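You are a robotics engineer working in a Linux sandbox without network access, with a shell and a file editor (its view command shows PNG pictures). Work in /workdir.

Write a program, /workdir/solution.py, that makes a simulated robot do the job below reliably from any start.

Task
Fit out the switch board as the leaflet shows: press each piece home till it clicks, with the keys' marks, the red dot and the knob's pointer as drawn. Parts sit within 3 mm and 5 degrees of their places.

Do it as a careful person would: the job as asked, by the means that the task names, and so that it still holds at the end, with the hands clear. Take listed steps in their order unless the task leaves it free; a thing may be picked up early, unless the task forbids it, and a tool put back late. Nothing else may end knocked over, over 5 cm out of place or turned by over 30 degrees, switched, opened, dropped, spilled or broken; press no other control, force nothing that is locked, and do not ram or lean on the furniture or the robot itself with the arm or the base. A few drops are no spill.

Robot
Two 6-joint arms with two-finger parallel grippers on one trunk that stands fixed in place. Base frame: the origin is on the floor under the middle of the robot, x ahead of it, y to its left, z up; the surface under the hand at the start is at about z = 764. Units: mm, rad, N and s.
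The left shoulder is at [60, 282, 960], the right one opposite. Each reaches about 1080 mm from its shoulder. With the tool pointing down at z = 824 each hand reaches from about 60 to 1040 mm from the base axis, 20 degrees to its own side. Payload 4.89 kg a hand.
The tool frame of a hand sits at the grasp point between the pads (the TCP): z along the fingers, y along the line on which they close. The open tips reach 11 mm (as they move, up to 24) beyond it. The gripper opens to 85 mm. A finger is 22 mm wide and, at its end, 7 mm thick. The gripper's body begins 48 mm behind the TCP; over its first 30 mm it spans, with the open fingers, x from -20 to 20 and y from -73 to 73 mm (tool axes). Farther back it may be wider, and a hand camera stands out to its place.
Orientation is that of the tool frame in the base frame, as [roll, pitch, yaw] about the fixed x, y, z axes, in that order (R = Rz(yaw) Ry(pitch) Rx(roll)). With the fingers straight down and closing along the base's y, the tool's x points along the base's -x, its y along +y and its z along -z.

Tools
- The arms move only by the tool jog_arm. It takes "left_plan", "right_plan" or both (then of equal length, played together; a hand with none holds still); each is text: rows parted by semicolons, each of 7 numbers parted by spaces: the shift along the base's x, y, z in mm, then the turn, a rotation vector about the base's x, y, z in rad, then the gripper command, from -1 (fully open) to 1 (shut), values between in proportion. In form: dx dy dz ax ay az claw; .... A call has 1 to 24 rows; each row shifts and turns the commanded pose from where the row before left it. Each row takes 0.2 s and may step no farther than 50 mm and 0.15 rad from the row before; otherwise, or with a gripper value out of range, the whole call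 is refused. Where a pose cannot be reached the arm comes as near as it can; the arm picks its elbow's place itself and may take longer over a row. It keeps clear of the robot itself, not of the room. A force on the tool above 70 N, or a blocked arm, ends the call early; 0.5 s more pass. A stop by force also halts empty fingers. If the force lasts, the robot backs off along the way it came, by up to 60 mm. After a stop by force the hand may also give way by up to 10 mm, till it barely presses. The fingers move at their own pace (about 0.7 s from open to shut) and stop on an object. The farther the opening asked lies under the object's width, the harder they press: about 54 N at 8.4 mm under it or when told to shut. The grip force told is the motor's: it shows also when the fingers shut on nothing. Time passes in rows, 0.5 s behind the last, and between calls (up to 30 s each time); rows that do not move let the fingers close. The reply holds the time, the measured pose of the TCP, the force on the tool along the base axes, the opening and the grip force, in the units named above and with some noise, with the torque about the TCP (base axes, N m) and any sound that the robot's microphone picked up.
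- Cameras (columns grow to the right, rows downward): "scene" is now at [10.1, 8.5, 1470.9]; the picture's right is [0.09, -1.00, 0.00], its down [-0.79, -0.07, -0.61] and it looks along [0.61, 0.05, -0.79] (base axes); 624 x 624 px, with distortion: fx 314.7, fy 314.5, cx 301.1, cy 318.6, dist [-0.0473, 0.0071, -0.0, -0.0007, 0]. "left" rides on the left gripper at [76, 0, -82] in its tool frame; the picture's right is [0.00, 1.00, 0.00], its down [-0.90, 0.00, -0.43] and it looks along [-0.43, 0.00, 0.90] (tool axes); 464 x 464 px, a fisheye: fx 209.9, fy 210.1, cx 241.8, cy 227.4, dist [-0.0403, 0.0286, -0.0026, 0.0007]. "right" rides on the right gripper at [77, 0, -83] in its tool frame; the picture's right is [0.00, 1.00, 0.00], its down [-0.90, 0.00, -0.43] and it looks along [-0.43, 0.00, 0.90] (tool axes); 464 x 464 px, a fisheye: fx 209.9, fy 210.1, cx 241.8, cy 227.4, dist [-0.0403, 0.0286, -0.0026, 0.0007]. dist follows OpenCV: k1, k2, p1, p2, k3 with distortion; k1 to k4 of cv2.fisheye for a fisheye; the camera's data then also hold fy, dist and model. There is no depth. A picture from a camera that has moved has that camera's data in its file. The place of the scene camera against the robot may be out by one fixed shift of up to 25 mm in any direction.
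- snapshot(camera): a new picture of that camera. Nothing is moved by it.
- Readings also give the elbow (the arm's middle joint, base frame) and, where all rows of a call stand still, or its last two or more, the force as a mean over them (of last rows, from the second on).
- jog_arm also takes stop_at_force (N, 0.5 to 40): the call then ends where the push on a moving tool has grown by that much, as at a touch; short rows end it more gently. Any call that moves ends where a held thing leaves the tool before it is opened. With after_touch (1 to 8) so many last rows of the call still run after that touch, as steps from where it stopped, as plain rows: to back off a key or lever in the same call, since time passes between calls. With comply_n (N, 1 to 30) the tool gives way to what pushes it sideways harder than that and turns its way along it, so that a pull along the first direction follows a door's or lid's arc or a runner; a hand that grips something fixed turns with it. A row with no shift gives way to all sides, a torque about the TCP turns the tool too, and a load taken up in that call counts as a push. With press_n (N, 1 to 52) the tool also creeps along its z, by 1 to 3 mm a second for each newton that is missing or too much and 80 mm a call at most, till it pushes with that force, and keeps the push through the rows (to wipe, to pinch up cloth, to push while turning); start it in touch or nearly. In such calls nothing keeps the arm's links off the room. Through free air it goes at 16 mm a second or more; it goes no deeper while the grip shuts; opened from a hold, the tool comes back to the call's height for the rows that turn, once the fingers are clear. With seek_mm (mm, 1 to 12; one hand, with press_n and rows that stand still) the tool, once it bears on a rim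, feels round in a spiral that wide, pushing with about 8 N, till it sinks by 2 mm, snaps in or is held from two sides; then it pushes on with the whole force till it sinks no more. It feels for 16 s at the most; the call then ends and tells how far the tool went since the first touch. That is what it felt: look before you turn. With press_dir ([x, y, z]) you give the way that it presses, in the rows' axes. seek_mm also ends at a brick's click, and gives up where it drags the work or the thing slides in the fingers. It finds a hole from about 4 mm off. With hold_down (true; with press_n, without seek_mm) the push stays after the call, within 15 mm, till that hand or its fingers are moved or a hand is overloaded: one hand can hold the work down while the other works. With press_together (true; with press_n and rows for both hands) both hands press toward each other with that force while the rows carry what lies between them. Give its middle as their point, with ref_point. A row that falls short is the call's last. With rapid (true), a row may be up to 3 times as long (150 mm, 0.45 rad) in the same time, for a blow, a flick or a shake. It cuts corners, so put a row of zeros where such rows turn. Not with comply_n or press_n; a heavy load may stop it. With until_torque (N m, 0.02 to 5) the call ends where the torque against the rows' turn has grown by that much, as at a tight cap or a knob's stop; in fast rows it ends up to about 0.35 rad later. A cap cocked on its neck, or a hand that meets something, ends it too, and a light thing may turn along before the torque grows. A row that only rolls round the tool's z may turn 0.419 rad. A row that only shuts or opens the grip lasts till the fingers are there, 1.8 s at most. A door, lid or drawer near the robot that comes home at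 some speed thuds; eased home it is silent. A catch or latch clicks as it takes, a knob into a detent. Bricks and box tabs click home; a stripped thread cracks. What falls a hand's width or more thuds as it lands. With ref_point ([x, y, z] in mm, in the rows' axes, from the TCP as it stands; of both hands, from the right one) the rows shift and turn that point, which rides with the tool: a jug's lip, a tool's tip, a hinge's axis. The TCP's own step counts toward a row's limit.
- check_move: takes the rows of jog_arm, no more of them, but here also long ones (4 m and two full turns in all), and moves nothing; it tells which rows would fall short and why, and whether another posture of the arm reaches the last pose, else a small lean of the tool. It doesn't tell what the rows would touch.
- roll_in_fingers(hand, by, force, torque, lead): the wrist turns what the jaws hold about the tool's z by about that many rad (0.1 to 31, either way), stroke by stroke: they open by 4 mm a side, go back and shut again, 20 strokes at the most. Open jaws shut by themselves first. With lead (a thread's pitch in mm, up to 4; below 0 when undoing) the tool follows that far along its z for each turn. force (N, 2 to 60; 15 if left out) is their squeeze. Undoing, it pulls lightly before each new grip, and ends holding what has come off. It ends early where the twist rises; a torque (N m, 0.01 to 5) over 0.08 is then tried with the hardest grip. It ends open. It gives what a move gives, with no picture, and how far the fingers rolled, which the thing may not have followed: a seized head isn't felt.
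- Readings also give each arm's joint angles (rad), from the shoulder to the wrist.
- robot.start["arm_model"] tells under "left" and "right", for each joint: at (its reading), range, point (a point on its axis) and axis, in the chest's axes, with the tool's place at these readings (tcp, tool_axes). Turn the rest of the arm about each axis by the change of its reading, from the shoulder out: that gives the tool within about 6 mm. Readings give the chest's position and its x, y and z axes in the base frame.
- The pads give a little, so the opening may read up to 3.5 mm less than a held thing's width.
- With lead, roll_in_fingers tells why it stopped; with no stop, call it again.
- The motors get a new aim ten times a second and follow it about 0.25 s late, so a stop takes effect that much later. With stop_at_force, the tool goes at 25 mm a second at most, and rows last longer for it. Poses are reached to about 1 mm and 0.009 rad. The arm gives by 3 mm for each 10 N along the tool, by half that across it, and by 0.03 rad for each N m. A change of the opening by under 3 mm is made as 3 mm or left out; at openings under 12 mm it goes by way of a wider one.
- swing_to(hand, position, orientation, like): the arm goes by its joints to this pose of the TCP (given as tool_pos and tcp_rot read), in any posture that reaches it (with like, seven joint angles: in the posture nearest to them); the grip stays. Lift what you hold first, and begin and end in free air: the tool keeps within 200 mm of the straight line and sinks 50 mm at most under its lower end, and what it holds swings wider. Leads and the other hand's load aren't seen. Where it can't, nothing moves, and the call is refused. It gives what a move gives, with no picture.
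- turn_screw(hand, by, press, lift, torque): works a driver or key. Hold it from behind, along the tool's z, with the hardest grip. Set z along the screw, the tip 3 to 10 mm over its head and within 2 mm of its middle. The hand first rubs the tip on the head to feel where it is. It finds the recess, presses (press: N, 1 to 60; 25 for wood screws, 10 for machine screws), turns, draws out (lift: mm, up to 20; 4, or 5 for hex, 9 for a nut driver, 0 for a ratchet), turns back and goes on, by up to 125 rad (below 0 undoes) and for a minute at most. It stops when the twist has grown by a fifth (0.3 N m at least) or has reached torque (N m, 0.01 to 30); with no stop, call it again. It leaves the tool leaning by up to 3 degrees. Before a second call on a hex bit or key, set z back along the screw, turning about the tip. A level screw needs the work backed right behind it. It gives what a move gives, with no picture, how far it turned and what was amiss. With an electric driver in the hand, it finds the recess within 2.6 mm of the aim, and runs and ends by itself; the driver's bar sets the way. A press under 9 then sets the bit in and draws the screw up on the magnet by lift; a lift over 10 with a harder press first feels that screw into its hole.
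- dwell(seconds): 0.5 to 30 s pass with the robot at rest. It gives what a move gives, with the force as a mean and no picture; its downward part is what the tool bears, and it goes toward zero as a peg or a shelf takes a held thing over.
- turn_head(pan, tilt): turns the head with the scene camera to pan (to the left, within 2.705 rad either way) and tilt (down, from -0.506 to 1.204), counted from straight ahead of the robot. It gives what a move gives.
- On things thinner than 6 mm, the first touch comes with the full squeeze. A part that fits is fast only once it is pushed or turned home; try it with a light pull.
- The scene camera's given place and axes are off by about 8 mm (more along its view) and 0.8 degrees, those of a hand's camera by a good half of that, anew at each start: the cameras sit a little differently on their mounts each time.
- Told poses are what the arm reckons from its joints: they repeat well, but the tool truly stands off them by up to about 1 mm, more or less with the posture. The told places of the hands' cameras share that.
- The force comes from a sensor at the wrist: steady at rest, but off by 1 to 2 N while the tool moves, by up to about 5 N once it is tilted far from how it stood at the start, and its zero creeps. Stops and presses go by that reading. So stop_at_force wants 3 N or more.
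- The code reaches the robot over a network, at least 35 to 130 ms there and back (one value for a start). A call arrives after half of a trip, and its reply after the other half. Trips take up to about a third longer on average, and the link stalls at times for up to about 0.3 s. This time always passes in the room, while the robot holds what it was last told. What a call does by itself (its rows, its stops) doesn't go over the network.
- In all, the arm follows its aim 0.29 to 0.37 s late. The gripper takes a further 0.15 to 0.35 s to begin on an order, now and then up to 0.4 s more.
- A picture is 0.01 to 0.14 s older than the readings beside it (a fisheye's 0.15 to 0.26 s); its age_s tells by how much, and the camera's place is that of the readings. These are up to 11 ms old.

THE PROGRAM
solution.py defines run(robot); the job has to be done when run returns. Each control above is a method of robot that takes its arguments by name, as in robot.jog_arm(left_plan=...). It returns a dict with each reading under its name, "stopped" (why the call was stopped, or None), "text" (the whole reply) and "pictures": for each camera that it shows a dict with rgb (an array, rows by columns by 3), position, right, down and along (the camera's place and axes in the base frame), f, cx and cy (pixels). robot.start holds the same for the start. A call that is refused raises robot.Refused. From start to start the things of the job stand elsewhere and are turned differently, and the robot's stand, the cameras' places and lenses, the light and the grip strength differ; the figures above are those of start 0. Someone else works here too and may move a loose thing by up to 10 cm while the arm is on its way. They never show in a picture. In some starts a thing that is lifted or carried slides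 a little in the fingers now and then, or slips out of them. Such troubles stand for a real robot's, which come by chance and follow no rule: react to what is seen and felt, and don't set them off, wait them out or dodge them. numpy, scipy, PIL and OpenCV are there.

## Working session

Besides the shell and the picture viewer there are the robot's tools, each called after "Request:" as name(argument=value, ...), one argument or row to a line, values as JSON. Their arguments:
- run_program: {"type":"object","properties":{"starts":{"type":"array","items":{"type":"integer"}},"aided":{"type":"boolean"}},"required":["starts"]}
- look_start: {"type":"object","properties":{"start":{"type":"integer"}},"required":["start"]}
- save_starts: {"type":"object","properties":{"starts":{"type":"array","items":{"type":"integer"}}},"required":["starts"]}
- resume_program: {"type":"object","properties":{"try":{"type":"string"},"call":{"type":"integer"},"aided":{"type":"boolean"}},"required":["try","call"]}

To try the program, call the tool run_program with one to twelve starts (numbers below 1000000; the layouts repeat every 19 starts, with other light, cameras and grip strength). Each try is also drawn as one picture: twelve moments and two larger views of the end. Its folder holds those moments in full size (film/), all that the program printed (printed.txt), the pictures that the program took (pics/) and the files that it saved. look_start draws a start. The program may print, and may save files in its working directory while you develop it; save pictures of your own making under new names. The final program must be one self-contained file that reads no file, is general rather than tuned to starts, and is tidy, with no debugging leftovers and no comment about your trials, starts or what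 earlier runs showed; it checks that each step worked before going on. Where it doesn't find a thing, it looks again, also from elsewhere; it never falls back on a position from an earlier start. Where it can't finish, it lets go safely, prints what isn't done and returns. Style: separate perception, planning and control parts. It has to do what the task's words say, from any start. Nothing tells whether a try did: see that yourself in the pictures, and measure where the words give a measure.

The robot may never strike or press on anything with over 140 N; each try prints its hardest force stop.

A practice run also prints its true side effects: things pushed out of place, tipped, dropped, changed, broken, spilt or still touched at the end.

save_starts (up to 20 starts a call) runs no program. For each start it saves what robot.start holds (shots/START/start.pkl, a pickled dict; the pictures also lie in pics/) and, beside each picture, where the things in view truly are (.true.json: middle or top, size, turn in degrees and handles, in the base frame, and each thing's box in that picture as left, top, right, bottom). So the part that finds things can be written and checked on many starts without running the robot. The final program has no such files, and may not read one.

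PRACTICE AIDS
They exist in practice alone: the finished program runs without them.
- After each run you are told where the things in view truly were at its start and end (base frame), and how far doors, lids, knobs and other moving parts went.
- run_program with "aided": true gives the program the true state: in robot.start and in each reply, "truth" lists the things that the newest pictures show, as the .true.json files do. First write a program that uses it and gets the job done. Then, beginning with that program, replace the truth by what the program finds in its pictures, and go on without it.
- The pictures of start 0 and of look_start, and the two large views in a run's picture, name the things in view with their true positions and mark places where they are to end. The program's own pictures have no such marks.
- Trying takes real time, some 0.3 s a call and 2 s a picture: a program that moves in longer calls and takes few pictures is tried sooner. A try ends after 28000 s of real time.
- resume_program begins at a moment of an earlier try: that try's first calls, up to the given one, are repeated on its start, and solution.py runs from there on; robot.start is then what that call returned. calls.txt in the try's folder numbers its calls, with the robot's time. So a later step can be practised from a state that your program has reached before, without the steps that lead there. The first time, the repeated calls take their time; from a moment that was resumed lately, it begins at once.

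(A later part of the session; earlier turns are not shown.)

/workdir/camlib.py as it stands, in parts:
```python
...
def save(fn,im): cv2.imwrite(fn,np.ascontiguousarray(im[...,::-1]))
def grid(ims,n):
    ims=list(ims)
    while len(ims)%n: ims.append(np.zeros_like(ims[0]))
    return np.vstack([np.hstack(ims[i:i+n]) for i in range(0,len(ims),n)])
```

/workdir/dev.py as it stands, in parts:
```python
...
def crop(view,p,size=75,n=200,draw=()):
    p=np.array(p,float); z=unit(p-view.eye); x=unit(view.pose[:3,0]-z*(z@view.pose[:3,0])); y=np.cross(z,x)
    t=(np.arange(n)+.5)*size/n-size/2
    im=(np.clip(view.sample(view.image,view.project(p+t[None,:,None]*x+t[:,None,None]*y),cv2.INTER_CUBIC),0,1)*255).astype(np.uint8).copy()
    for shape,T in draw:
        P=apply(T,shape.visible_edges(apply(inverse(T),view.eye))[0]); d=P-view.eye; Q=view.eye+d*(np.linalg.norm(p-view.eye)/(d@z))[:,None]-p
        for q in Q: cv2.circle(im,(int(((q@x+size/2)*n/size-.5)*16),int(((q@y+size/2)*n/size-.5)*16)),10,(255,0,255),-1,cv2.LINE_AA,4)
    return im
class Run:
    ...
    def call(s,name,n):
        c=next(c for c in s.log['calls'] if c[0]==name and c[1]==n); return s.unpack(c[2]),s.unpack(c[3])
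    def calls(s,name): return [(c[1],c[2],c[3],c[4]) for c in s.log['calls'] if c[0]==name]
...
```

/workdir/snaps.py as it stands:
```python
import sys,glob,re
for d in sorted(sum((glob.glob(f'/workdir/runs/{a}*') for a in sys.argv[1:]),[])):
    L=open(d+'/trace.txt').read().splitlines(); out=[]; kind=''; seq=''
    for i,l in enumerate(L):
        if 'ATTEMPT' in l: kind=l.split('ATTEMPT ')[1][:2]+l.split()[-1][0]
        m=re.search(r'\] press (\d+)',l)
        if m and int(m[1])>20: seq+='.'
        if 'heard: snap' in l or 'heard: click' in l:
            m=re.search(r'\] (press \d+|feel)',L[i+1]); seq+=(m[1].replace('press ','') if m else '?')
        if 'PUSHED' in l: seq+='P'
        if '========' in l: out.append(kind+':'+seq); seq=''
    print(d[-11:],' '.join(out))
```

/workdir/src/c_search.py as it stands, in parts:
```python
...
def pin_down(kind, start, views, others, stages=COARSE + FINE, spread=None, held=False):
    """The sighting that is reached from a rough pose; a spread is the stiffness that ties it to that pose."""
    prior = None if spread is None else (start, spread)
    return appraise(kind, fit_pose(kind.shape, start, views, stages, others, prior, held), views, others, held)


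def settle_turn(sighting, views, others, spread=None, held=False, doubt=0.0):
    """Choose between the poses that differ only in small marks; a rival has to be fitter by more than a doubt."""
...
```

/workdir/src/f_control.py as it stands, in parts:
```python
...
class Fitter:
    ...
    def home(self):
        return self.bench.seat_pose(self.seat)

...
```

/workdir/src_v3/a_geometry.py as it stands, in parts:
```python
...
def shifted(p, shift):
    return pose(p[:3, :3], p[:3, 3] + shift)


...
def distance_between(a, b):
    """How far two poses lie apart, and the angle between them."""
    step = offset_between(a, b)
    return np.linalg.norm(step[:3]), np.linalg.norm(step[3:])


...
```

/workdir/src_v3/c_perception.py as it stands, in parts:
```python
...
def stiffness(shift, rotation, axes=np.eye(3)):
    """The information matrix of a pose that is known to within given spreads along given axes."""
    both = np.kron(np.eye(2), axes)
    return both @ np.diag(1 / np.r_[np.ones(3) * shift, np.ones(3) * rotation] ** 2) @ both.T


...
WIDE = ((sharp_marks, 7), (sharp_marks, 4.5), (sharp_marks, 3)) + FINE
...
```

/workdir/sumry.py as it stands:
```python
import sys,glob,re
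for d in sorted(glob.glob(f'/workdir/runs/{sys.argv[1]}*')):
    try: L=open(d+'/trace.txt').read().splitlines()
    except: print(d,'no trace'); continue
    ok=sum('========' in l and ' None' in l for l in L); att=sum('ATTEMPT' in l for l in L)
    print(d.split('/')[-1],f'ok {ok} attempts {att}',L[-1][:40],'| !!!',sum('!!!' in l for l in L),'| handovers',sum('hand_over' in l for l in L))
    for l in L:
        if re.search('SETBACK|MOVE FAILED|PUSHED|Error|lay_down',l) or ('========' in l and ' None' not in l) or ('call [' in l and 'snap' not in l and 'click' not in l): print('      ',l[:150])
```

Request:
run_program(
  starts=[76,77,78,79,80,81,82,83,84,85],
  aided=true,
)

```text
start 76: the program ran to its end; ended at 919 s after 471 calls; force stops 0; side effects: none; picture: runs/017_start76/film.png
truly, at the start (base frame, mm): piano switch middle [818.0, 315.0, 789.0], turned -90.0 degrees; piano switch middle [752.0, 158.0, 784.0], turned 90.0 degrees; piano switch middle [870.0, -108.0, 784.0], turned 115.0 degrees; piano switch middle [562.0, 301.0, 780.0], turned -173.0 degrees; bell push middle [723.0, 260.0, 789.0], turned -90.0 degrees; china fuse middle [588.0, 38.0, 783.0], turned 111.0 degrees; pilot lamp middle [898.0, 279.0, 785.0], turned -48.0 degrees; fan regulator middle [620.0, -53.0, 791.0], turned 12.0 degrees; two-pin socket middle [877.0, -197.0, 788.0], turned 100.0 degrees; fan knob middle [690.0, -133.0, 781.0], turned -105.0 degrees; night lamp middle [823.0, -225.0, 802.0], turned -90.0 degrees; switch board middle [743.0, 20.0, 792.0], turned -90.0 degrees; switch parts board middle [743.0, 20.0, 776.0], turned -90.0 degrees; rubber mallet middle [760.0, -450.0, 793.0], turned 6.0 degrees
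truly, at the end (base frame, mm): piano switch middle [779.0, 100.0, 813.0], turned -90.0 degrees; piano switch middle [778.0, -20.0, 813.0], turned -90.0 degrees; piano switch middle [778.0, 20.0, 813.0], turned -90.0 degrees; piano switch middle [778.0, 60.0, 813.0], turned -90.0 degrees; bell push middle [778.0, -60.0, 813.0], turned -90.0 degrees; china fuse middle [707.0, 108.0, 815.0], turned 90.0 degrees; pilot lamp middle [707.0, 68.0, 814.0], turned 70.0 degrees; fan regulator middle [706.0, 14.0, 815.0], turned -90.0 degrees; two-pin socket middle [706.0, -56.0, 813.0], turned 90.0 degrees; fan knob middle [706.0, 14.0, 832.0], turned -90.0 degrees; night lamp middle [706.0, -56.0, 844.0], turned -90.0 degrees; right tool box catch middle [738.0, -627.0, 896.0], turned to 0.0 degrees (shut 0.0, open 100.0); yellow t-shirt middle [462.0, -750.0, 786.0], its own corners (two of the hem, then the upper outer ends) [[411.0, -773.0, 767.0], [466.0, -744.0, 766.0], [494.0, -812.0, 765.0], [418.0, -635.0, 765.0]], the middle of its top edge [507.0, -715.0, 766.0], 22% lying open
truly, parts that move: right tool box catch turns from 0 (shut) to 100 (open) degrees: 0 at the start, 0 to 0 on the way, 0 at the end; spray bottle trigger turns from 0 (shut) to 20 (open) degrees: -0 at the start, -0 to -0 on the way, -0 at the end

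start 77: the program ran to its end; ended at 1034 s after 527 calls; force stops 0; side effects: none; picture: runs/017_start77/film.png
truly, at the start (base frame, mm): piano switch middle [818.0, 315.0, 789.0], turned -90.0 degrees; piano switch middle [900.0, 145.0, 784.0], turned 14.0 degrees; piano switch middle [818.0, 205.0, 789.0], turned -90.0 degrees; piano switch middle [583.0, 321.0, 784.0], turned -64.0 degrees; bell push middle [881.0, 285.0, 784.0], turned -22.0 degrees; china fuse middle [723.0, 205.0, 790.0], turned -90.0 degrees; pilot lamp middle [583.0, 241.0, 784.0], turned -32.0 degrees; fan regulator middle [723.0, -185.0, 791.0], turned -90.0 degrees; two-pin socket middle [862.0, -223.0, 788.0], turned -87.0 degrees; fan knob middle [644.0, -179.0, 781.0], turned 47.0 degrees; night lamp middle [599.0, -70.0, 784.0], turned 123.0 degrees; switch board middle [743.0, 20.0, 792.0], turned -90.0 degrees; switch parts board middle [743.0, 20.0, 776.0], turned -90.0 degrees; blue cloth middle [900.0, 495.0, 776.0], its own corners [[855.0, 543.0, 767.0], [851.0, 534.0, 773.0], [835.0, 524.0, 773.0], [853.0, 542.0, 785.0]], 29% lying open
truly, at the end (base frame, mm): piano switch middle [778.0, 101.0, 813.0], turned -90.0 degrees; piano switch middle [778.0, -19.0, 813.0], turned -90.0 degrees; piano switch middle [778.0, 61.0, 813.0], turned -90.0 degrees; piano switch middle [778.0, 21.0, 813.0], turned -90.0 degrees; bell push middle [778.0, -59.0, 813.0], turned -90.0 degrees; china fuse middle [706.0, 109.0, 815.0], turned -90.0 degrees; pilot lamp middle [706.0, 69.0, 814.0], turned 121.0 degrees; fan regulator middle [706.0, 15.0, 815.0], turned -90.0 degrees; two-pin socket middle [706.0, -55.0, 813.0], turned -90.0 degrees; fan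 knob middle [706.0, 15.0, 832.0], turned -90.0 degrees; night lamp middle [706.0, -56.0, 844.0], turned 90.0 degrees; right tool box catch middle [738.0, -627.0, 896.0], turned to 0.0 degrees (shut 0.0, open 100.0); yellow t-shirt middle [462.0, -750.0, 786.0], its own corners (two of the hem, then the upper outer ends) [[411.0, -773.0, 767.0], [466.0, -744.0, 766.0], [494.0, -812.0, 765.0], [418.0, -635.0, 765.0]], the middle of its top edge [507.0, -715.0, 766.0], 22% lying open
truly, parts that move: right tool box catch turns from 0 (shut) to 100 (open) degrees: 0 at the start, 0 to 0 on the way, 0 at the end; spray bottle trigger turns from 0 (shut) to 20 (open) degrees: -0 at the start, -0 to -0 on the way, -0 at the end

start 78: the program ran to its end; ended at 972 s after 487 calls; force stops 0; side effects: none; picture: runs/017_start78/film.png
truly, at the start (base frame, mm): piano switch middle [788.0, 324.0, 784.0], turned -3.0 degrees; piano switch middle [718.0, 260.0, 789.0], turned 90.0 degrees; piano switch middle [795.0, 231.0, 784.0], turned 115.0 degrees; piano switch middle [623.0, 315.0, 789.0], turned 90.0 degrees; bell push middle [623.0, 260.0, 789.0], turned -90.0 degrees; china fuse middle [504.0, 80.0, 783.0], turned 28.0 degrees; pilot lamp middle [504.0, 243.0, 785.0], turned 166.0 degrees; fan regulator middle [518.0, -155.0, 791.0], turned 155.0 degrees; two-pin socket middle [819.0, -223.0, 786.0], turned -28.0 degrees; fan knob middle [512.0, -262.0, 781.0], turned -10.0 degrees; night lamp middle [518.0, -76.0, 784.0], turned -84.0 degrees; switch board middle [643.0, 20.0, 792.0], turned -90.0 degrees; switch parts board middle [643.0, 20.0, 776.0], turned -90.0 degrees; blue cloth middle [800.0, 495.0, 776.0], its own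 corners [[755.0, 543.0, 767.0], [751.0, 534.0, 773.0], [735.0, 524.0, 773.0], [753.0, 542.0, 785.0]], 29% lying open; rubber mallet middle [660.0, -450.0, 793.0], turned 6.0 degrees; teal cloth middle [935.0, 488.0, 785.0], its own corners [[965.0, 506.0, 767.0], [1000.0, 426.0, 776.0], [894.0, 369.0, 769.0], [901.0, 587.0, 770.0]], 30% lying open
truly, at the end (base frame, mm): piano switch middle [679.0, 20.0, 813.0], turned -90.0 degrees; piano switch middle [679.0, 60.0, 813.0], turned -90.0 degrees; piano switch middle [679.0, -20.0, 813.0], turned -90.0 degrees; piano switch middle [679.0, 100.0, 813.0], turned -90.0 degrees; bell push middle [679.0, -60.0, 813.0], turned -90.0 degrees; china fuse middle [607.0, 108.0, 815.0], turned 91.0 degrees; pilot lamp middle [607.0, 68.0, 814.0], turned 95.0 degrees; fan regulator middle [607.0, 14.0, 815.0], turned -90.0 degrees; two-pin socket middle [607.0, -56.0, 813.0], turned -90.0 degrees; fan knob middle [607.0, 14.0, 832.0], turned -88.0 degrees; night lamp middle [607.0, -57.0, 844.0], turned -90.0 degrees; right tool box catch middle [638.0, -627.0, 896.0], turned to 0.0 degrees (shut 0.0, open 100.0); yellow t-shirt middle [362.0, -750.0, 786.0], its own corners (two of the hem, then the upper outer ends) [[311.0, -773.0, 767.0], [366.0, -744.0, 766.0], [394.0, -812.0, 765.0], [318.0, -635.0, 765.0]], the middle of its top edge [407.0, -715.0, 766.0], 22% lying open; rubber mallet middle [660.0, -450.0, 793.0], turned 6.0 degrees; blue cloth middle [800.0, 495.0, 776.0], its own corners [[755.0, 543.0, 767.0], [751.0, 534.0, 773.0], [735.0, 524.0, 773.0], [753.0, 542.0, 785.0]], 29% lying open; clear screwdriver middle [583.0, 803.0, 770.0], turned -87.0 degrees
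truly, parts that move: right tool box catch turns from 0 (shut) to 100 (open) degrees: 0 at the start, 0 to 0 on the way, 0 at the end; tool box lid turns from 0 (shut) to 105 (open) degrees: -0 at the start, -0 to -0 on the way, -0 at the end; spray bottle trigger turns from 0 (shut) to 20 (open) degrees: -0 at the start, -0 to -0 on the way, -0 at the end

start 79: the program ran to its end; ended at 926 s after 466 calls; force stops 0; side effects: none; picture: runs/017_start79/film.png
truly, at the start (base frame, mm): piano switch middle [871.0, 287.0, 784.0], turned 11.0 degrees; piano switch middle [885.0, 209.0, 784.0], turned 112.0 degrees; piano switch middle [853.0, 14.0, 784.0], turned 179.0 degrees; piano switch middle [567.0, 280.0, 778.0], turned -179.0 degrees; bell push middle [723.0, 210.0, 789.0], turned -90.0 degrees; china fuse middle [723.0, 155.0, 790.0], turned -90.0 degrees; pilot lamp middle [638.0, 210.0, 790.0], turned -90.0 degrees; fan regulator middle [569.0, -137.0, 789.0], turned -97.0 degrees; two-pin socket middle [880.0, -303.0, 788.0], turned 165.0 degrees; fan knob middle [906.0, -240.0, 781.0], turned -27.0 degrees; night lamp middle [643.0, -329.0, 784.0], turned -171.0 degrees; rubber mallet middle [760.0, -500.0, 793.0], turned 6.0 degrees; right tool box catch middle [738.0, -677.0, 896.0], turned to 0.0 degrees (shut 0.0, open 100.0); blue cloth middle [900.0, 445.0, 776.0], its own corners [[855.0, 494.0, 767.0], [850.0, 484.0, 773.0], [835.0, 474.0, 773.0], [852.0, 492.0, 785.0]], 29% lying open; switch board middle [743.0, -30.0, 792.0], turned -90.0 degrees
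truly, at the end (base frame, mm): piano switch middle [778.0, 10.0, 813.0], turned -90.0 degrees; piano switch middle [778.0, -70.0, 813.0], turned -90.0 degrees; piano switch middle [778.0, -30.0, 813.0], turned -90.0 degrees; piano switch middle [778.0, 50.0, 813.0], turned -89.0 degrees; bell push middle [778.0, -110.0, 813.0], turned -90.0 degrees; china fuse middle [706.0, 58.0, 815.0], turned -89.0 degrees; pilot lamp middle [706.0, 18.0, 814.0], turned -106.0 degrees; fan regulator middle [706.0, -36.0, 815.0], turned -90.0 degrees; two-pin socket middle [706.0, -106.0, 813.0], turned 90.0 degrees; fan knob middle [706.0, -36.0, 832.0], turned -88.0 degrees; night lamp middle [706.0, -107.0, 844.0], turned 90.0 degrees; yellow t-shirt middle [462.0, -800.0, 786.0], its own corners (two of the hem, then the upper outer ends) [[411.0, -823.0, 767.0], [466.0, -794.0, 766.0], [494.0, -862.0, 765.0], [418.0, -685.0, 765.0]], the middle of its top edge [507.0, -765.0, 766.0], 22% lying open
truly, parts that move: right tool box catch turns from 0 (shut) to 100 (open) degrees: 0 at the start, 0 to 0 on the way, 0 at the end; spray bottle trigger turns from 0 (shut) to 20 (open) degrees: -0 at the start, -0 to -0 on the way, -0 at the end

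start 80: the program ran to its end; ended at 1283 s after 624 calls; force stops 0; side effects: none; picture: runs/017_start80/film.png
truly, at the start (base frame, mm): piano switch middle [818.0, 315.0, 789.0], turned -90.0 degrees; piano switch middle [884.0, 186.0, 784.0], turned -146.0 degrees; piano switch middle [889.0, 62.0, 784.0], turned -179.0 degrees; piano switch middle [886.0, 316.0, 784.0], turned -69.0 degrees; bell push middle [723.0, 260.0, 789.0], turned -90.0 degrees; china fuse middle [558.0, 37.0, 776.0], turned 172.0 degrees; pilot lamp middle [580.0, 301.0, 784.0], turned 79.0 degrees; fan regulator middle [589.0, -141.0, 791.0], turned -27.0 degrees; two-pin socket middle [568.0, -221.0, 786.0], turned 29.0 degrees; fan knob middle [918.0, -259.0, 778.0], turned -172.0 degrees; night lamp middle [827.0, -282.0, 784.0], turned 53.0 degrees; switch board middle [743.0, 20.0, 792.0], turned -90.0 degrees; switch parts board middle [743.0, 20.0, 776.0], turned -90.0 degrees; rubber mallet middle [760.0, -450.0, 793.0], turned 6.0 degrees; blue cloth middle [900.0, 495.0, 776.0], its own corners [[855.0, 543.0, 767.0], [851.0, 534.0, 773.0], [835.0, 524.0, 773.0], [853.0, 542.0, 785.0]], 29% lying open
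truly, at the end (base frame, mm): piano switch middle [779.0, 100.0, 813.0], turned -90.0 degrees; piano switch middle [779.0, -20.0, 813.0], turned -90.0 degrees; piano switch middle [779.0, 60.0, 813.0], turned -90.0 degrees; piano switch middle [779.0, 20.0, 813.0], turned -90.0 degrees; bell push middle [779.0, -60.0, 813.0], turned -90.0 degrees; china fuse middle [707.0, 108.0, 815.0], turned 90.0 degrees; pilot lamp middle [707.0, 68.0, 814.0], turned -136.0 degrees; fan regulator middle [707.0, 14.0, 815.0], turned -90.0 degrees; two-pin socket middle [707.0, -56.0, 813.0], turned 91.0 degrees; fan knob middle [707.0, 14.0, 832.0], turned -89.0 degrees; night lamp middle [707.0, -55.0, 844.0], turned 90.0 degrees; right tool box catch middle [738.0, -627.0, 896.0], turned to 0.0 degrees (shut 0.0, open 100.0); yellow t-shirt middle [462.0, -750.0, 786.0], its own corners (two of the hem, then the upper outer ends) [[411.0, -773.0, 767.0], [466.0, -744.0, 766.0], [494.0, -812.0, 765.0], [418.0, -635.0, 765.0]], the middle of its top edge [507.0, -715.0, 766.0], 22% lying open
truly, parts that move: right tool box catch turns from 0 (shut) to 100 (open) degrees: 0 at the start, 0 to 0 on the way, 0 at the end; spray bottle trigger turns from 0 (shut) to 20 (open) degrees: -0 at the start, -0 to -0 on the way, -0 at the end; left tool box catch turns from 0 (shut) to 100 (open) degrees: 0 at the start, 0 to 0 on the way, 0 at the end

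start 81: the program ran to its end; ended at 953 s after 484 calls; force stops 0; side effects: none; picture: runs/017_start81/film.png
truly, at the start (base frame, mm): piano switch middle [783.0, 233.0, 784.0], turned 64.0 degrees; piano switch middle [776.0, 39.0, 784.0], turned -16.0 degrees; piano switch middle [773.0, 122.0, 784.0], turned -127.0 degrees; piano switch middle [623.0, 265.0, 789.0], turned 90.0 degrees; bell push middle [623.0, 210.0, 789.0], turned -90.0 degrees; china fuse middle [445.0, -24.0, 775.0], turned -33.0 degrees; pilot lamp middle [497.0, 195.0, 784.0], turned 137.0 degrees; fan regulator middle [551.0, -287.0, 791.0], turned 167.0 degrees; two-pin socket middle [486.0, -332.0, 788.0], turned 7.0 degrees; fan knob middle [486.0, -167.0, 781.0], turned 0.0 degrees; night lamp middle [531.0, -83.0, 784.0], turned -85.0 degrees; switch board middle [643.0, -30.0, 792.0], turned -90.0 degrees; switch parts board middle [643.0, -30.0, 776.0], turned -90.0 degrees; switch leaflet middle [939.0, 35.0, 897.0], turned -92.0 degrees; rubber mallet middle [660.0, -500.0, 793.0], turned 6.0 degrees
truly, at the end (base frame, mm): piano switch middle [679.0, -31.0, 813.0], turned -90.0 degrees; piano switch middle [679.0, 9.0, 813.0], turned -90.0 degrees; piano switch middle [679.0, -71.0, 813.0], turned -90.0 degrees; piano switch middle [679.0, 49.0, 813.0], turned -90.0 degrees; bell push middle [679.0, -111.0, 813.0], turned -90.0 degrees; china fuse middle [607.0, 57.0, 815.0], turned -89.0 degrees; pilot lamp middle [607.0, 17.0, 814.0], turned 98.0 degrees; fan regulator middle [607.0, -37.0, 815.0], turned -90.0 degrees; two-pin socket middle [607.0, -107.0, 813.0], turned 90.0 degrees; fan knob middle [607.0, -37.0, 832.0], turned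 -89.0 degrees; night lamp middle [607.0, -108.0, 845.0], turned 90.0 degrees; right tool box catch middle [638.0, -677.0, 896.0], turned to 0.0 degrees (shut 0.0, open 100.0); rubber mallet middle [660.0, -500.0, 793.0], turned 6.0 degrees; clear screwdriver middle [583.0, 753.0, 770.0], turned -87.0 degrees; yellow t-shirt middle [362.0, -800.0, 786.0], its own corners (two of the hem, then the upper outer ends) [[311.0, -823.0, 767.0], [366.0, -794.0, 766.0], [394.0, -862.0, 765.0], [318.0, -685.0, 765.0]], the middle of its top edge [407.0, -765.0, 766.0], 22% lying open; blue cloth middle [800.0, 445.0, 776.0], its own corners [[755.0, 493.0, 767.0], [751.0, 484.0, 773.0], [735.0, 474.0, 773.0], [753.0, 492.0, 785.0]], 29% lying open
truly, parts that move: right tool box catch turns from 0 (shut) to 100 (open) degrees: 0 at the start, 0 to 0 on the way, 0 at the end; spray bottle trigger turns from 0 (shut) to 20 (open) degrees: -0 at the start, -0 to -0 on the way, -0 at the end

start 82: the program ran to its end; ended at 1213 s after 575 calls; force stops 0; side effects: none; picture: runs/017_start82/film.png
truly, at the start (base frame, mm): piano switch middle [828.0, 270.0, 784.0], turned 152.0 degrees; piano switch middle [809.0, -65.0, 784.0], turned 100.0 degrees; piano switch middle [847.0, 133.0, 784.0], turned 139.0 degrees; piano switch middle [518.0, 250.0, 781.0], turned -162.0 degrees; bell push middle [509.0, 187.0, 776.0], turned 175.0 degrees; china fuse middle [469.0, 77.0, 775.0], turned 149.0 degrees; pilot lamp middle [588.0, 210.0, 790.0], turned -90.0 degrees; fan regulator middle [835.0, -325.0, 791.0], turned -6.0 degrees; two-pin socket middle [570.0, -170.0, 788.0], turned -61.0 degrees; fan knob middle [679.0, -241.0, 781.0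], turned 82.0 degrees; night lamp middle [821.0, -233.0, 784.0], turned -4.0 degrees; switch board middle [693.0, -30.0, 792.0], turned -90.0 degrees; switch parts board middle [693.0, -30.0, 776.0], turned -90.0 degrees; blue cloth middle [850.0, 445.0, 776.0], its own corners [[805.0, 493.0, 767.0], [801.0, 484.0, 773.0], [785.0, 474.0, 773.0], [803.0, 492.0, 785.0]], 29% lying open; switch leaflet middle [987.0, 10.0, 897.0], turned -91.0 degrees; rubber mallet middle [710.0, -500.0, 793.0], turned 6.0 degrees
truly, at the end (base frame, mm): piano switch middle [729.0, 10.0, 813.0], turned -90.0 degrees; piano switch middle [729.0, -70.0, 813.0], turned -90.0 degrees; piano switch middle [729.0, 50.0, 813.0], turned -90.0 degrees; piano switch middle [729.0, -30.0, 813.0], turned -90.0 degrees; bell push middle [729.0, -110.0, 813.0], turned -90.0 degrees; china fuse middle [657.0, 58.0, 815.0], turned 91.0 degrees; pilot lamp middle [657.0, 18.0, 814.0], turned -88.0 degrees; fan regulator middle [657.0, -36.0, 815.0], turned -90.0 degrees; two-pin socket middle [657.0, -106.0, 813.0], turned -90.0 degrees; fan knob middle [657.0, -36.0, 832.0], turned -91.0 degrees; night lamp middle [657.0, -106.0, 845.0], turned 90.0 degrees; yellow t-shirt middle [412.0, -800.0, 786.0], its own corners (two of the hem, then the upper outer ends) [[361.0, -823.0, 767.0], [416.0, -794.0, 766.0], [444.0, -862.0, 765.0], [368.0, -685.0, 765.0]], the middle of its top edge [457.0, -765.0, 766.0], 22% lying open; clear screwdriver middle [633.0, 753.0, 770.0], turned -87.0 degrees; rubber mallet middle [710.0, -500.0, 793.0], turned 6.0 degrees
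truly, parts that move: right tool box catch turns from 0 (shut) to 100 (open) degrees: 0 at the start, 0 to 0 on the way, 0 at the end; spray bottle trigger turns from 0 (shut) to 20 (open) degrees: -0 at the start, -0 to -0 on the way, -0 at the end; left tool box catch turns from 0 (shut) to 100 (open) degrees: 0 at the start, 0 to 0 on the way, 0 at the end

start 83: the program ran to its end; ended at 1084 s after 511 calls; force stops 0; side effects: none; picture: runs/017_start83/film.png
truly, at the start (base frame, mm): piano switch middle [779.0, 269.0, 784.0], turned 8.0 degrees; piano switch middle [798.0, 165.0, 784.0], turned 6.0 degrees; piano switch middle [786.0, 91.0, 784.0], turned 155.0 degrees; piano switch middle [623.0, 265.0, 789.0], turned 90.0 degrees; bell push middle [623.0, 210.0, 789.0], turned -90.0 degrees; china fuse middle [469.0, 11.0, 780.0], turned 180.0 degrees; pilot lamp middle [424.0, 190.0, 777.0], turned 39.0 degrees; fan regulator middle [816.0, -253.0, 790.0], turned -111.0 degrees; two-pin socket middle [505.0, -289.0, 788.0], turned 24.0 degrees; fan knob middle [469.0, -187.0, 778.0], turned -70.0 degrees; night lamp middle [559.0, -220.0, 784.0], turned -83.0 degrees; switch board middle [643.0, -30.0, 792.0], turned -90.0 degrees; switch parts board middle [643.0, -30.0, 776.0], turned -90.0 degrees; rubber mallet middle [660.0, -500.0, 793.0], turned 6.0 degrees
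truly, at the end (base frame, mm): piano switch middle [679.0, 11.0, 813.0], turned -90.0 degrees; piano switch middle [679.0, -29.0, 813.0], turned -90.0 degrees; piano switch middle [679.0, -69.0, 813.0], turned -90.0 degrees; piano switch middle [679.0, 51.0, 813.0], turned -90.0 degrees; bell push middle [679.0, -109.0, 813.0], turned -90.0 degrees; china fuse middle [607.0, 59.0, 815.0], turned 90.0 degrees; pilot lamp middle [607.0, 19.0, 814.0], turned 2.0 degrees; fan regulator middle [607.0, -35.0, 815.0], turned -90.0 degrees; two-pin socket middle [607.0, -105.0, 813.0], turned 90.0 degrees; fan knob middle [607.0, -35.0, 832.0], turned -89.0 degrees; night lamp middle [607.0, -105.0, 844.0], turned 90.0 degrees; right tool box catch middle [638.0, -677.0, 896.0], turned to 0.0 degrees (shut 0.0, open 100.0); rubber mallet middle [660.0, -500.0, 793.0], turned 6.0 degrees; clear screwdriver middle [583.0, 753.0, 770.0], turned -87.0 degrees; yellow t-shirt middle [362.0, -800.0, 786.0], its own corners (two of the hem, then the upper outer ends) [[311.0, -823.0, 767.0], [366.0, -794.0, 766.0], [394.0, -862.0, 765.0], [318.0, -685.0, 765.0]], the middle of its top edge [407.0, -765.0, 766.0], 22% lying open; blue cloth middle [800.0, 445.0, 776.0], its own corners [[755.0, 493.0, 767.0], [751.0, 484.0, 773.0], [735.0, 474.0, 773.0], [753.0, 492.0, 785.0]], 29% lying open
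truly, parts that move: right tool box catch turns from 0 (shut) to 100 (open) degrees: 0 at the start, 0 to 0 on the way, 0 at the end; spray bottle trigger turns from 0 (shut) to 20 (open) degrees: -0 at the start, -0 to -0 on the way, -0 at the end

start 84: the program ran to its end; ended at 982 s after 475 calls; force stops 0; side effects: none; picture: runs/017_start84/film.png
truly, at the start (base frame, mm): piano switch middle [877.0, 172.0, 784.0], turned 13.0 degrees; piano switch middle [895.0, -81.0, 784.0], turned 164.0 degrees; piano switch middle [876.0, -167.0, 784.0], turned 40.0 degrees; piano switch middle [723.0, 215.0, 789.0], turned 90.0 degrees; bell push middle [723.0, 160.0, 789.0], turned -90.0 degrees; china fuse middle [536.0, -69.0, 775.0], turned 75.0 degrees; pilot lamp middle [619.0, -136.0, 784.0], turned -122.0 degrees; fan regulator middle [906.0, -372.0, 791.0], turned -134.0 degrees; two-pin socket middle [723.0, -365.0, 788.0], turned -90.0 degrees; fan knob middle [612.0, -247.0, 781.0], turned 91.0 degrees; night lamp middle [882.0, -271.0, 784.0], turned -83.0 degrees; rubber mallet middle [760.0, -550.0, 793.0], turned 6.0 degrees; right tool box catch middle [738.0, -727.0, 896.0], turned to 0.0 degrees (shut 0.0, open 100.0); switch board middle [743.0, -80.0, 792.0], turned -90.0 degrees; switch parts board middle [743.0, -80.0, 776.0], turned -90.0 degrees; blue cloth middle [900.0, 395.0, 776.0], its own corners [[855.0, 444.0, 767.0], [850.0, 434.0, 773.0], [835.0, 424.0, 773.0], [852.0, 442.0, 785.0]], 29% lying open
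truly, at the end (base frame, mm): piano switch middle [779.0, -40.0, 813.0], turned -90.0 degrees; piano switch middle [779.0, -120.0, 813.0], turned -90.0 degrees; piano switch middle [779.0, -80.0, 813.0], turned -90.0 degrees; piano switch middle [778.0, 0.0, 813.0], turned -90.0 degrees; bell push middle [779.0, -160.0, 813.0], turned -90.0 degrees; china fuse middle [706.0, 8.0, 815.0], turned -89.0 degrees; pilot lamp middle [707.0, -32.0, 814.0], turned -87.0 degrees; fan regulator middle [707.0, -86.0, 815.0], turned -90.0 degrees; two-pin socket middle [707.0, -156.0, 813.0], turned -90.0 degrees; fan knob middle [707.0, -86.0, 832.0], turned -89.0 degrees; night lamp middle [707.0, -156.0, 844.0], turned 90.0 degrees; right tool box catch middle [738.0, -727.0, 896.0], turned to 0.0 degrees (shut 0.0, open 100.0)
truly, parts that move: right tool box catch turns from 0 (shut) to 100 (open) degrees: 0 at the start, 0 to 0 on the way, 0 at the end; spray bottle trigger turns from 0 (shut) to 20 (open) degrees: -0 at the start, -0 to -0 on the way, -0 at the end; left tool box catch turns from 0 (shut) to 100 (open) degrees: 0 at the start, 0 to 0 on the way, 0 at the end

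start 85: the program ran to its end; ended at 977 s after 484 calls; force stops 0; side effects: none; picture: runs/017_start85/film.png
truly, at the start (base frame, mm): piano switch middle [718.0, 365.0, 789.0], turned -90.0 degrees; piano switch middle [779.0, 301.0, 784.0], turned 23.0 degrees; piano switch middle [796.0, 94.0, 784.0], turned 140.0 degrees; piano switch middle [623.0, 365.0, 789.0], turned 90.0 degrees; bell push middle [623.0, 310.0, 789.0], turned -90.0 degrees; china fuse middle [516.0, 40.0, 783.0], turned 6.0 degrees; pilot lamp middle [498.0, 325.0, 784.0], turned 82.0 degrees; fan regulator middle [567.0, -100.0, 791.0], turned 79.0 degrees; two-pin socket middle [623.0, -215.0, 788.0], turned -90.0 degrees; fan knob middle [777.0, -197.0, 781.0], turned 89.0 degrees; night lamp middle [496.0, -83.0, 784.0], turned -29.0 degrees; switch board middle [643.0, 70.0, 792.0], turned -90.0 degrees; switch parts board middle [643.0, 70.0, 776.0], turned -90.0 degrees; rubber mallet middle [660.0, -400.0, 793.0], turned 6.0 degrees
truly, at the end (base frame, mm): piano switch middle [680.0, 110.0, 813.0], turned -90.0 degrees; piano switch middle [680.0, 70.0, 813.0], turned -90.0 degrees; piano switch middle [679.0, 30.0, 813.0], turned -90.0 degrees; piano switch middle [680.0, 150.0, 813.0], turned -90.0 degrees; bell push middle [679.0, -10.0, 813.0], turned -91.0 degrees; china fuse middle [608.0, 158.0, 815.0], turned 90.0 degrees; pilot lamp middle [608.0, 118.0, 814.0], turned 126.0 degrees; fan regulator middle [608.0, 64.0, 815.0], turned -90.0 degrees; two-pin socket middle [607.0, -6.0, 813.0], turned -90.0 degrees; fan knob middle [608.0, 64.0, 832.0], turned -90.0 degrees; night lamp middle [607.0, -6.0, 844.0], turned -90.0 degrees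; right tool box catch middle [638.0, -577.0, 896.0], turned to 0.0 degrees (shut 0.0, open 100.0); yellow t-shirt middle [362.0, -700.0, 786.0], its own corners (two of the hem, then the upper outer ends) [[311.0, -723.0, 767.0], [366.0, -694.0, 766.0], [394.0, -762.0, 765.0], [318.0, -585.0, 765.0]], the middle of its top edge [407.0, -665.0, 766.0], 22% lying open; rubber mallet middle [660.0, -400.0, 793.0], turned 6.0 degrees; tool box lid middle [750.0, -687.0, 930.0], turned to -0.0 degrees (shut 0.0, open 105.0); blue cloth middle [800.0, 545.0, 776.0], its own corners [[755.0, 593.0, 767.0], [751.0, 584.0, 773.0], [735.0, 574.0, 773.0], [753.0, 592.0, 785.0]], 29% lying open
truly, parts that move: right tool box catch turns from 0 (shut) to 100 (open) degrees: 0 at the start, 0 to 0 on the way, 0 at the end; tool box lid turns from 0 (shut) to 105 (open) degrees: -0 at the start, -0 to -0 on the way, -0 at the end; spray bottle trigger turns from 0 (shut) to 20 (open) degrees: -0 at the start, -0 to -0 on the way, -0 at the end
```

```bash
cd /workdir; python3 sumry.py 017 | cut -c1-150; python3 snaps.py 017
```

```text
017_start76 ok 11 attempts 11 [ 919 #471] cpu 90.26252813 | !!! 0 | handovers 5
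       [ 593 #301] push_in PUSHED (0.1s)
017_start77 ok 11 attempts 13 [1034 #527] cpu 104.468483882 | !!! 0 | handovers 5
       [ 725 #369] call [] stopped in row 7 (right hand): the held thing left the tool; the commanded pose is now the measured one (0.0s)
       [ 726 #370] SETBACK the part slipped out of the fingers [706.2  14.1 893.4]
       [ 726 #370] MOVE FAILED right [706.2  14.1 893.4] -> [705.1  14.1 893.5] z [   0.   -1. -100.] x [  0. 100.  -1.] [ 0.   0.1 -0.1] [0.4 0.8 1.1
       [ 792 #403] SETBACK the other hand cannot take it None
       [ 808 #409] lay_down at [516.5  82.2 782.6] (0.0s)
017_start78 ok 11 attempts 11 [ 972 #487] cpu 94.260549265 | !!! 0 | handovers 5
       [ 644 #327] SETBACK it did not stay in its seat [604.8 108.7 811.7]
017_start79 ok 11 attempts 11 [ 926 #466] cpu 92.549461129 | !!! 3 | handovers 5
017_start80 ok 11 attempts 15 [1283 #624] cpu 115.594351037 | !!! 1 | handovers 7
       [ 175 #92] SETBACK it has moved [888.2  63.1 784.1]
       [ 570 #280] SETBACK it is not where it was [579.  301.3 784.5]
       [ 653 #322] SETBACK the other hand cannot take it None
       [ 674 #329] lay_down at [516.7 -37.8 793.9] (0.1s)
       [ 910 #444] push_in PUSHED (0.1s)
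       [1090 #528] SETBACK the other hand cannot take it None
       [1108 #534] lay_down at [516.4 -36.8 771.8] (0.1s)
017_start81 ok 11 attempts 11 [ 953 #484] cpu 85.631581237 | !!! 0 | handovers 6
017_start82 ok 11 attempts 13 [1213 #575] cpu 112.349915484 | !!! 2 | handovers 7
       [ 319 #153] SETBACK it has moved [518.5 251.3 782. ]
       [ 478 #228] SETBACK the other hand cannot take it None
       [ 504 #237] lay_down at [467.8 -89.8 776.9] (0.1s)
       [ 896 #429] push_in PUSHED (0.1s)
017_start83 ok 11 attempts 12 [1084 #511] cpu 97.349137849 | !!! 2 | handovers 6
       [ 819 #386] SETBACK the other hand cannot take it None
       [ 838 #392] lay_down at [416.7 -88.2 783.6] (0.1s)
017_start84 ok 11 attempts 11 [ 982 #475] cpu 82.245310074 | !!! 0 | handovers 6
017_start85 ok 11 attempts 11 [ 977 #484] cpu 90.887600576 | !!! 1 | handovers 5
       [ 646 #325] SETBACK it did not stay in its seat [607.6 159.  812. ]
017_start76 pis:24. pis:.33. pis:.33. pis:..33. bep:24. pil:24.....P chf:24. tws:24. far:.33. fak:24. nil:..33.
017_start77 pis:24. pis:.33. pis:.33. pis:24. bep:.33. pil:24. chf:24. tws:.33. far:.33. fak:24. nil:..33.
017_start78 pis:.33. pis:..33. pis:..42. pis:.33. bep:24. pil:24. chf:24. tws:24. far:.33. fak:24. nil:..33.
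017_start79 pis:.33. pis:24. pis:.33. pis:.33. bep:.33. pil:24. chf:24. tws:24. far:.33. fak:24. nil:..33.
017_start80 pis:24. pis:24. pis:..42. pis:.33. bep:24. pil:24. chf:.33.....P tws:24. far:...42. fak:24. nil:..33.
017_start81 pis:.33. pis:.33. pis:..42. pis:.24. bep:..33. pil:.33. chf:24. tws:.33. far:..33. fak:24. nil:24.
017_start82 pis:24. pis:24. pis:24. pis:24. bep:..33. pil:24. chf:24.....P tws:24. far:24. fak:24. nil:24.
017_start83 pis:.33. pis:..33. pis:24. pis:.33. bep:..42. pil:.33. chf:.33. tws:.33. far:24. fak:.33. nil:..33.
017_start84 pis:24. pis:.33. pis:...42. pis:.33. bep:.33. pil:24. chf:.33. tws:24. far:..33. fak:24. nil:.24.
017_start85 pis:.33. pis:24. pis:24. pis:.33. bep:..33. pil:24. chf:.33. tws:.33. far:24. fak:24. nil:..33.
```

```bash
cd /workdir && cat > t_a.py <<'E'
from dev import *
ims=[]
for d in sorted(glob.glob('runs/01[347]_*')):
    r=Run(d[5:])
    for n,a,res,T in r.calls('find_seated'):
        if a[0][1]!='china fuse': continue
        args,res=r.call('find_seated',n); kind,home,views,others,held=args
        along = stiffness((0.3, 0.3, 3.0), 0.01)
        tr=[pin_down(kind, shifted(home, h * Z), views, others, WIDE[2:], along, held) for h in (0, 2.5, 5, 8)]
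        seen=max(tr,key=lambda s:s.support)
        riv=settle_turn(seen, views, others, along, held, 0.05)
        print(d[5:],n,'OK ' if res else 'None',' '.join(f'{s.where[2,3]-home[2,3]:.1f}/{s.support:.2f}' for s in tr),(seen.where[:2,3]-home[:2,3]).round(1),'%.2f'%distance_between(home,seen.where)[1],'mk %.2f %.2f'%(seen.marked,riv.marked))
        if res is None: ims+=[crop(v,home[:3,3],90,220,[seen.body]) for v in views]
save('pics/a.png',grid(ims,6))
E
python3 t_a.py
```

```text
013_start39 318 OK  0.7/0.71 0.7/0.71 5.6/0.59 5.8/0.58 [-0.1 -0. ] 0.00 mk 0.00 0.00
013_start40 354 None 1.9/0.35 2.0/0.35 6.8/0.30 8.8/0.31 [0.1 0. ] 0.00 mk 0.00 0.00
013_start40 366 OK  0.5/0.62 0.5/0.62 5.2/0.45 5.4/0.44 [-0.   0.2] 0.00 mk 0.00 0.00
013_start41 319 OK  0.0/0.61 0.3/0.62 5.3/0.53 5.4/0.53 [-0.1  0.1] 0.00 mk 0.00 0.00
013_start42 350 OK  0.1/0.46 1.3/0.46 6.6/0.42 6.7/0.42 [0.1 0.1] 0.00 mk 0.00 0.00
013_start43 334 OK  0.4/0.41 0.7/0.44 5.6/0.35 5.7/0.36 [ 0. -0.] 0.00 mk 0.00 0.00
013_start44 383 OK  0.0/0.42 0.4/0.44 5.1/0.34 7.0/0.29 [ 0.  -0.1] 0.00 mk 0.00 0.00
013_start46 372 OK  0.6/0.60 0.7/0.60 5.6/0.46 5.8/0.45 [0.  0.2] 0.00 mk 0.00 0.00
013_start47 318 OK  1.0/0.42 1.3/0.43 6.9/0.36 7.0/0.36 [-0.  -0.1] 0.00 mk 0.00 0.00
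014_start44 397 OK  0.3/0.46 0.6/0.45 5.0/0.37 6.6/0.36 [ 0.  -0.1] 0.00 mk 0.00 0.00
014_start48 327 OK  1.2/0.54 1.4/0.54 6.6/0.45 6.7/0.44 [-0. -0.] 0.00 mk 0.00 0.00
014_start48 347 OK  0.3/0.70 0.3/0.70 5.3/0.50 8.9/0.37 [0.1 0.1] 0.00 mk 0.00 0.00
014_start50 338 OK  0.8/0.54 1.0/0.55 6.4/0.50 6.5/0.49 [-0. -0.] 0.00 mk 0.00 0.00
014_start51 357 OK  0.3/0.64 0.7/0.66 5.4/0.54 5.4/0.54 [-0.  0.] 0.00 mk 0.00 0.00
014_start52 335 OK  0.5/0.58 0.6/0.58 5.9/0.46 6.0/0.46 [-0.1  0.1] 0.00 mk 0.00 0.00
014_start53 355 OK  0.2/0.46 1.4/0.40 6.8/0.37 6.9/0.37 [-0.   0.3] 0.01 mk 0.00 0.00
014_start54 357 OK  0.2/0.60 0.5/0.63 5.2/0.47 5.5/0.47 [-0.1  0.1] 0.00 mk 0.00 0.00
014_start55 375 OK  1.0/0.43 1.2/0.44 6.4/0.41 6.6/0.40 [-0.1  0.1] 0.00 mk 0.00 0.00
014_start56 364 OK  1.4/0.41 1.8/0.44 6.6/0.39 8.7/0.37 [-0.2 -0. ] 0.00 mk 0.00 0.00
014_start56 385 OK  0.2/0.54 0.3/0.54 5.4/0.41 8.8/0.31 [0.1 0.2] 0.00 mk 0.00 0.00
014_start57 335 OK  1.5/0.44 3.3/0.38 4.5/0.44 9.1/0.39 [-0.1  0.1] 0.00 mk 0.00 0.00
014_start57 355 OK  0.3/0.61 0.4/0.61 5.0/0.41 7.3/0.29 [0.  0.1] 0.00 mk 0.00 0.00
017_start76 351 OK  0.5/0.48 1.8/0.46 6.6/0.46 6.8/0.45 [ 0.  -0.1] 0.00 mk 0.00 0.00
017_start77 322 OK  0.8/0.66 0.9/0.67 5.8/0.50 6.0/0.50 [-0.1  0.1] 0.00 mk 0.00 0.00
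017_start78 327 None 2.6/0.34 2.7/0.34 7.5/0.34 7.6/0.34 [-0.   0.1] 0.00 mk 0.00 0.00
017_start78 347 OK  0.3/0.59 0.4/0.58 5.2/0.37 8.5/0.26 [-0.   0.2] 0.00 mk 0.00 0.00
017_start79 329 OK  0.0/0.55 0.6/0.58 5.8/0.49 6.0/0.48 [-0.   0.2] 0.00 mk 0.00 0.00
017_start80 430 OK  -0.3/0.38 1.9/0.39 6.5/0.33 6.7/0.33 [ 0.1 -0. ] 0.00 mk 0.00 0.00
017_start80 452 OK  0.6/0.64 0.6/0.64 5.3/0.40 9.0/0.26 [-0.   0.1] 0.00 mk 0.00 0.00
017_start81 348 OK  0.6/0.61 0.6/0.61 5.8/0.45 6.0/0.45 [-0.   0.1] 0.00 mk 0.00 0.00
017_start82 416 OK  0.8/0.41 2.0/0.44 7.0/0.39 7.1/0.39 [-0.1 -0. ] 0.00 mk 0.00 0.00
017_start82 437 OK  0.4/0.61 0.4/0.61 5.3/0.43 8.8/0.27 [0.1 0. ] 0.00 mk 0.00 0.00
017_start83 343 OK  -0.1/0.40 2.1/0.32 4.7/0.32 6.9/0.28 [ 0.  -0.1] 0.00 mk 0.00 0.00
017_start84 335 OK  0.7/0.59 0.9/0.61 5.5/0.48 5.6/0.49 [-0.1 -0.2] 0.00 mk 0.00 0.00
017_start85 325 None 0.8/0.30 2.2/0.31 7.5/0.29 7.6/0.29 [0.1 0. ] 0.00 mk 0.00 0.00
017_start85 345 OK  0.7/0.60 0.8/0.60 5.7/0.38 8.8/0.27 [ 0. -0.] 0.00 mk 0.00 0.00
```

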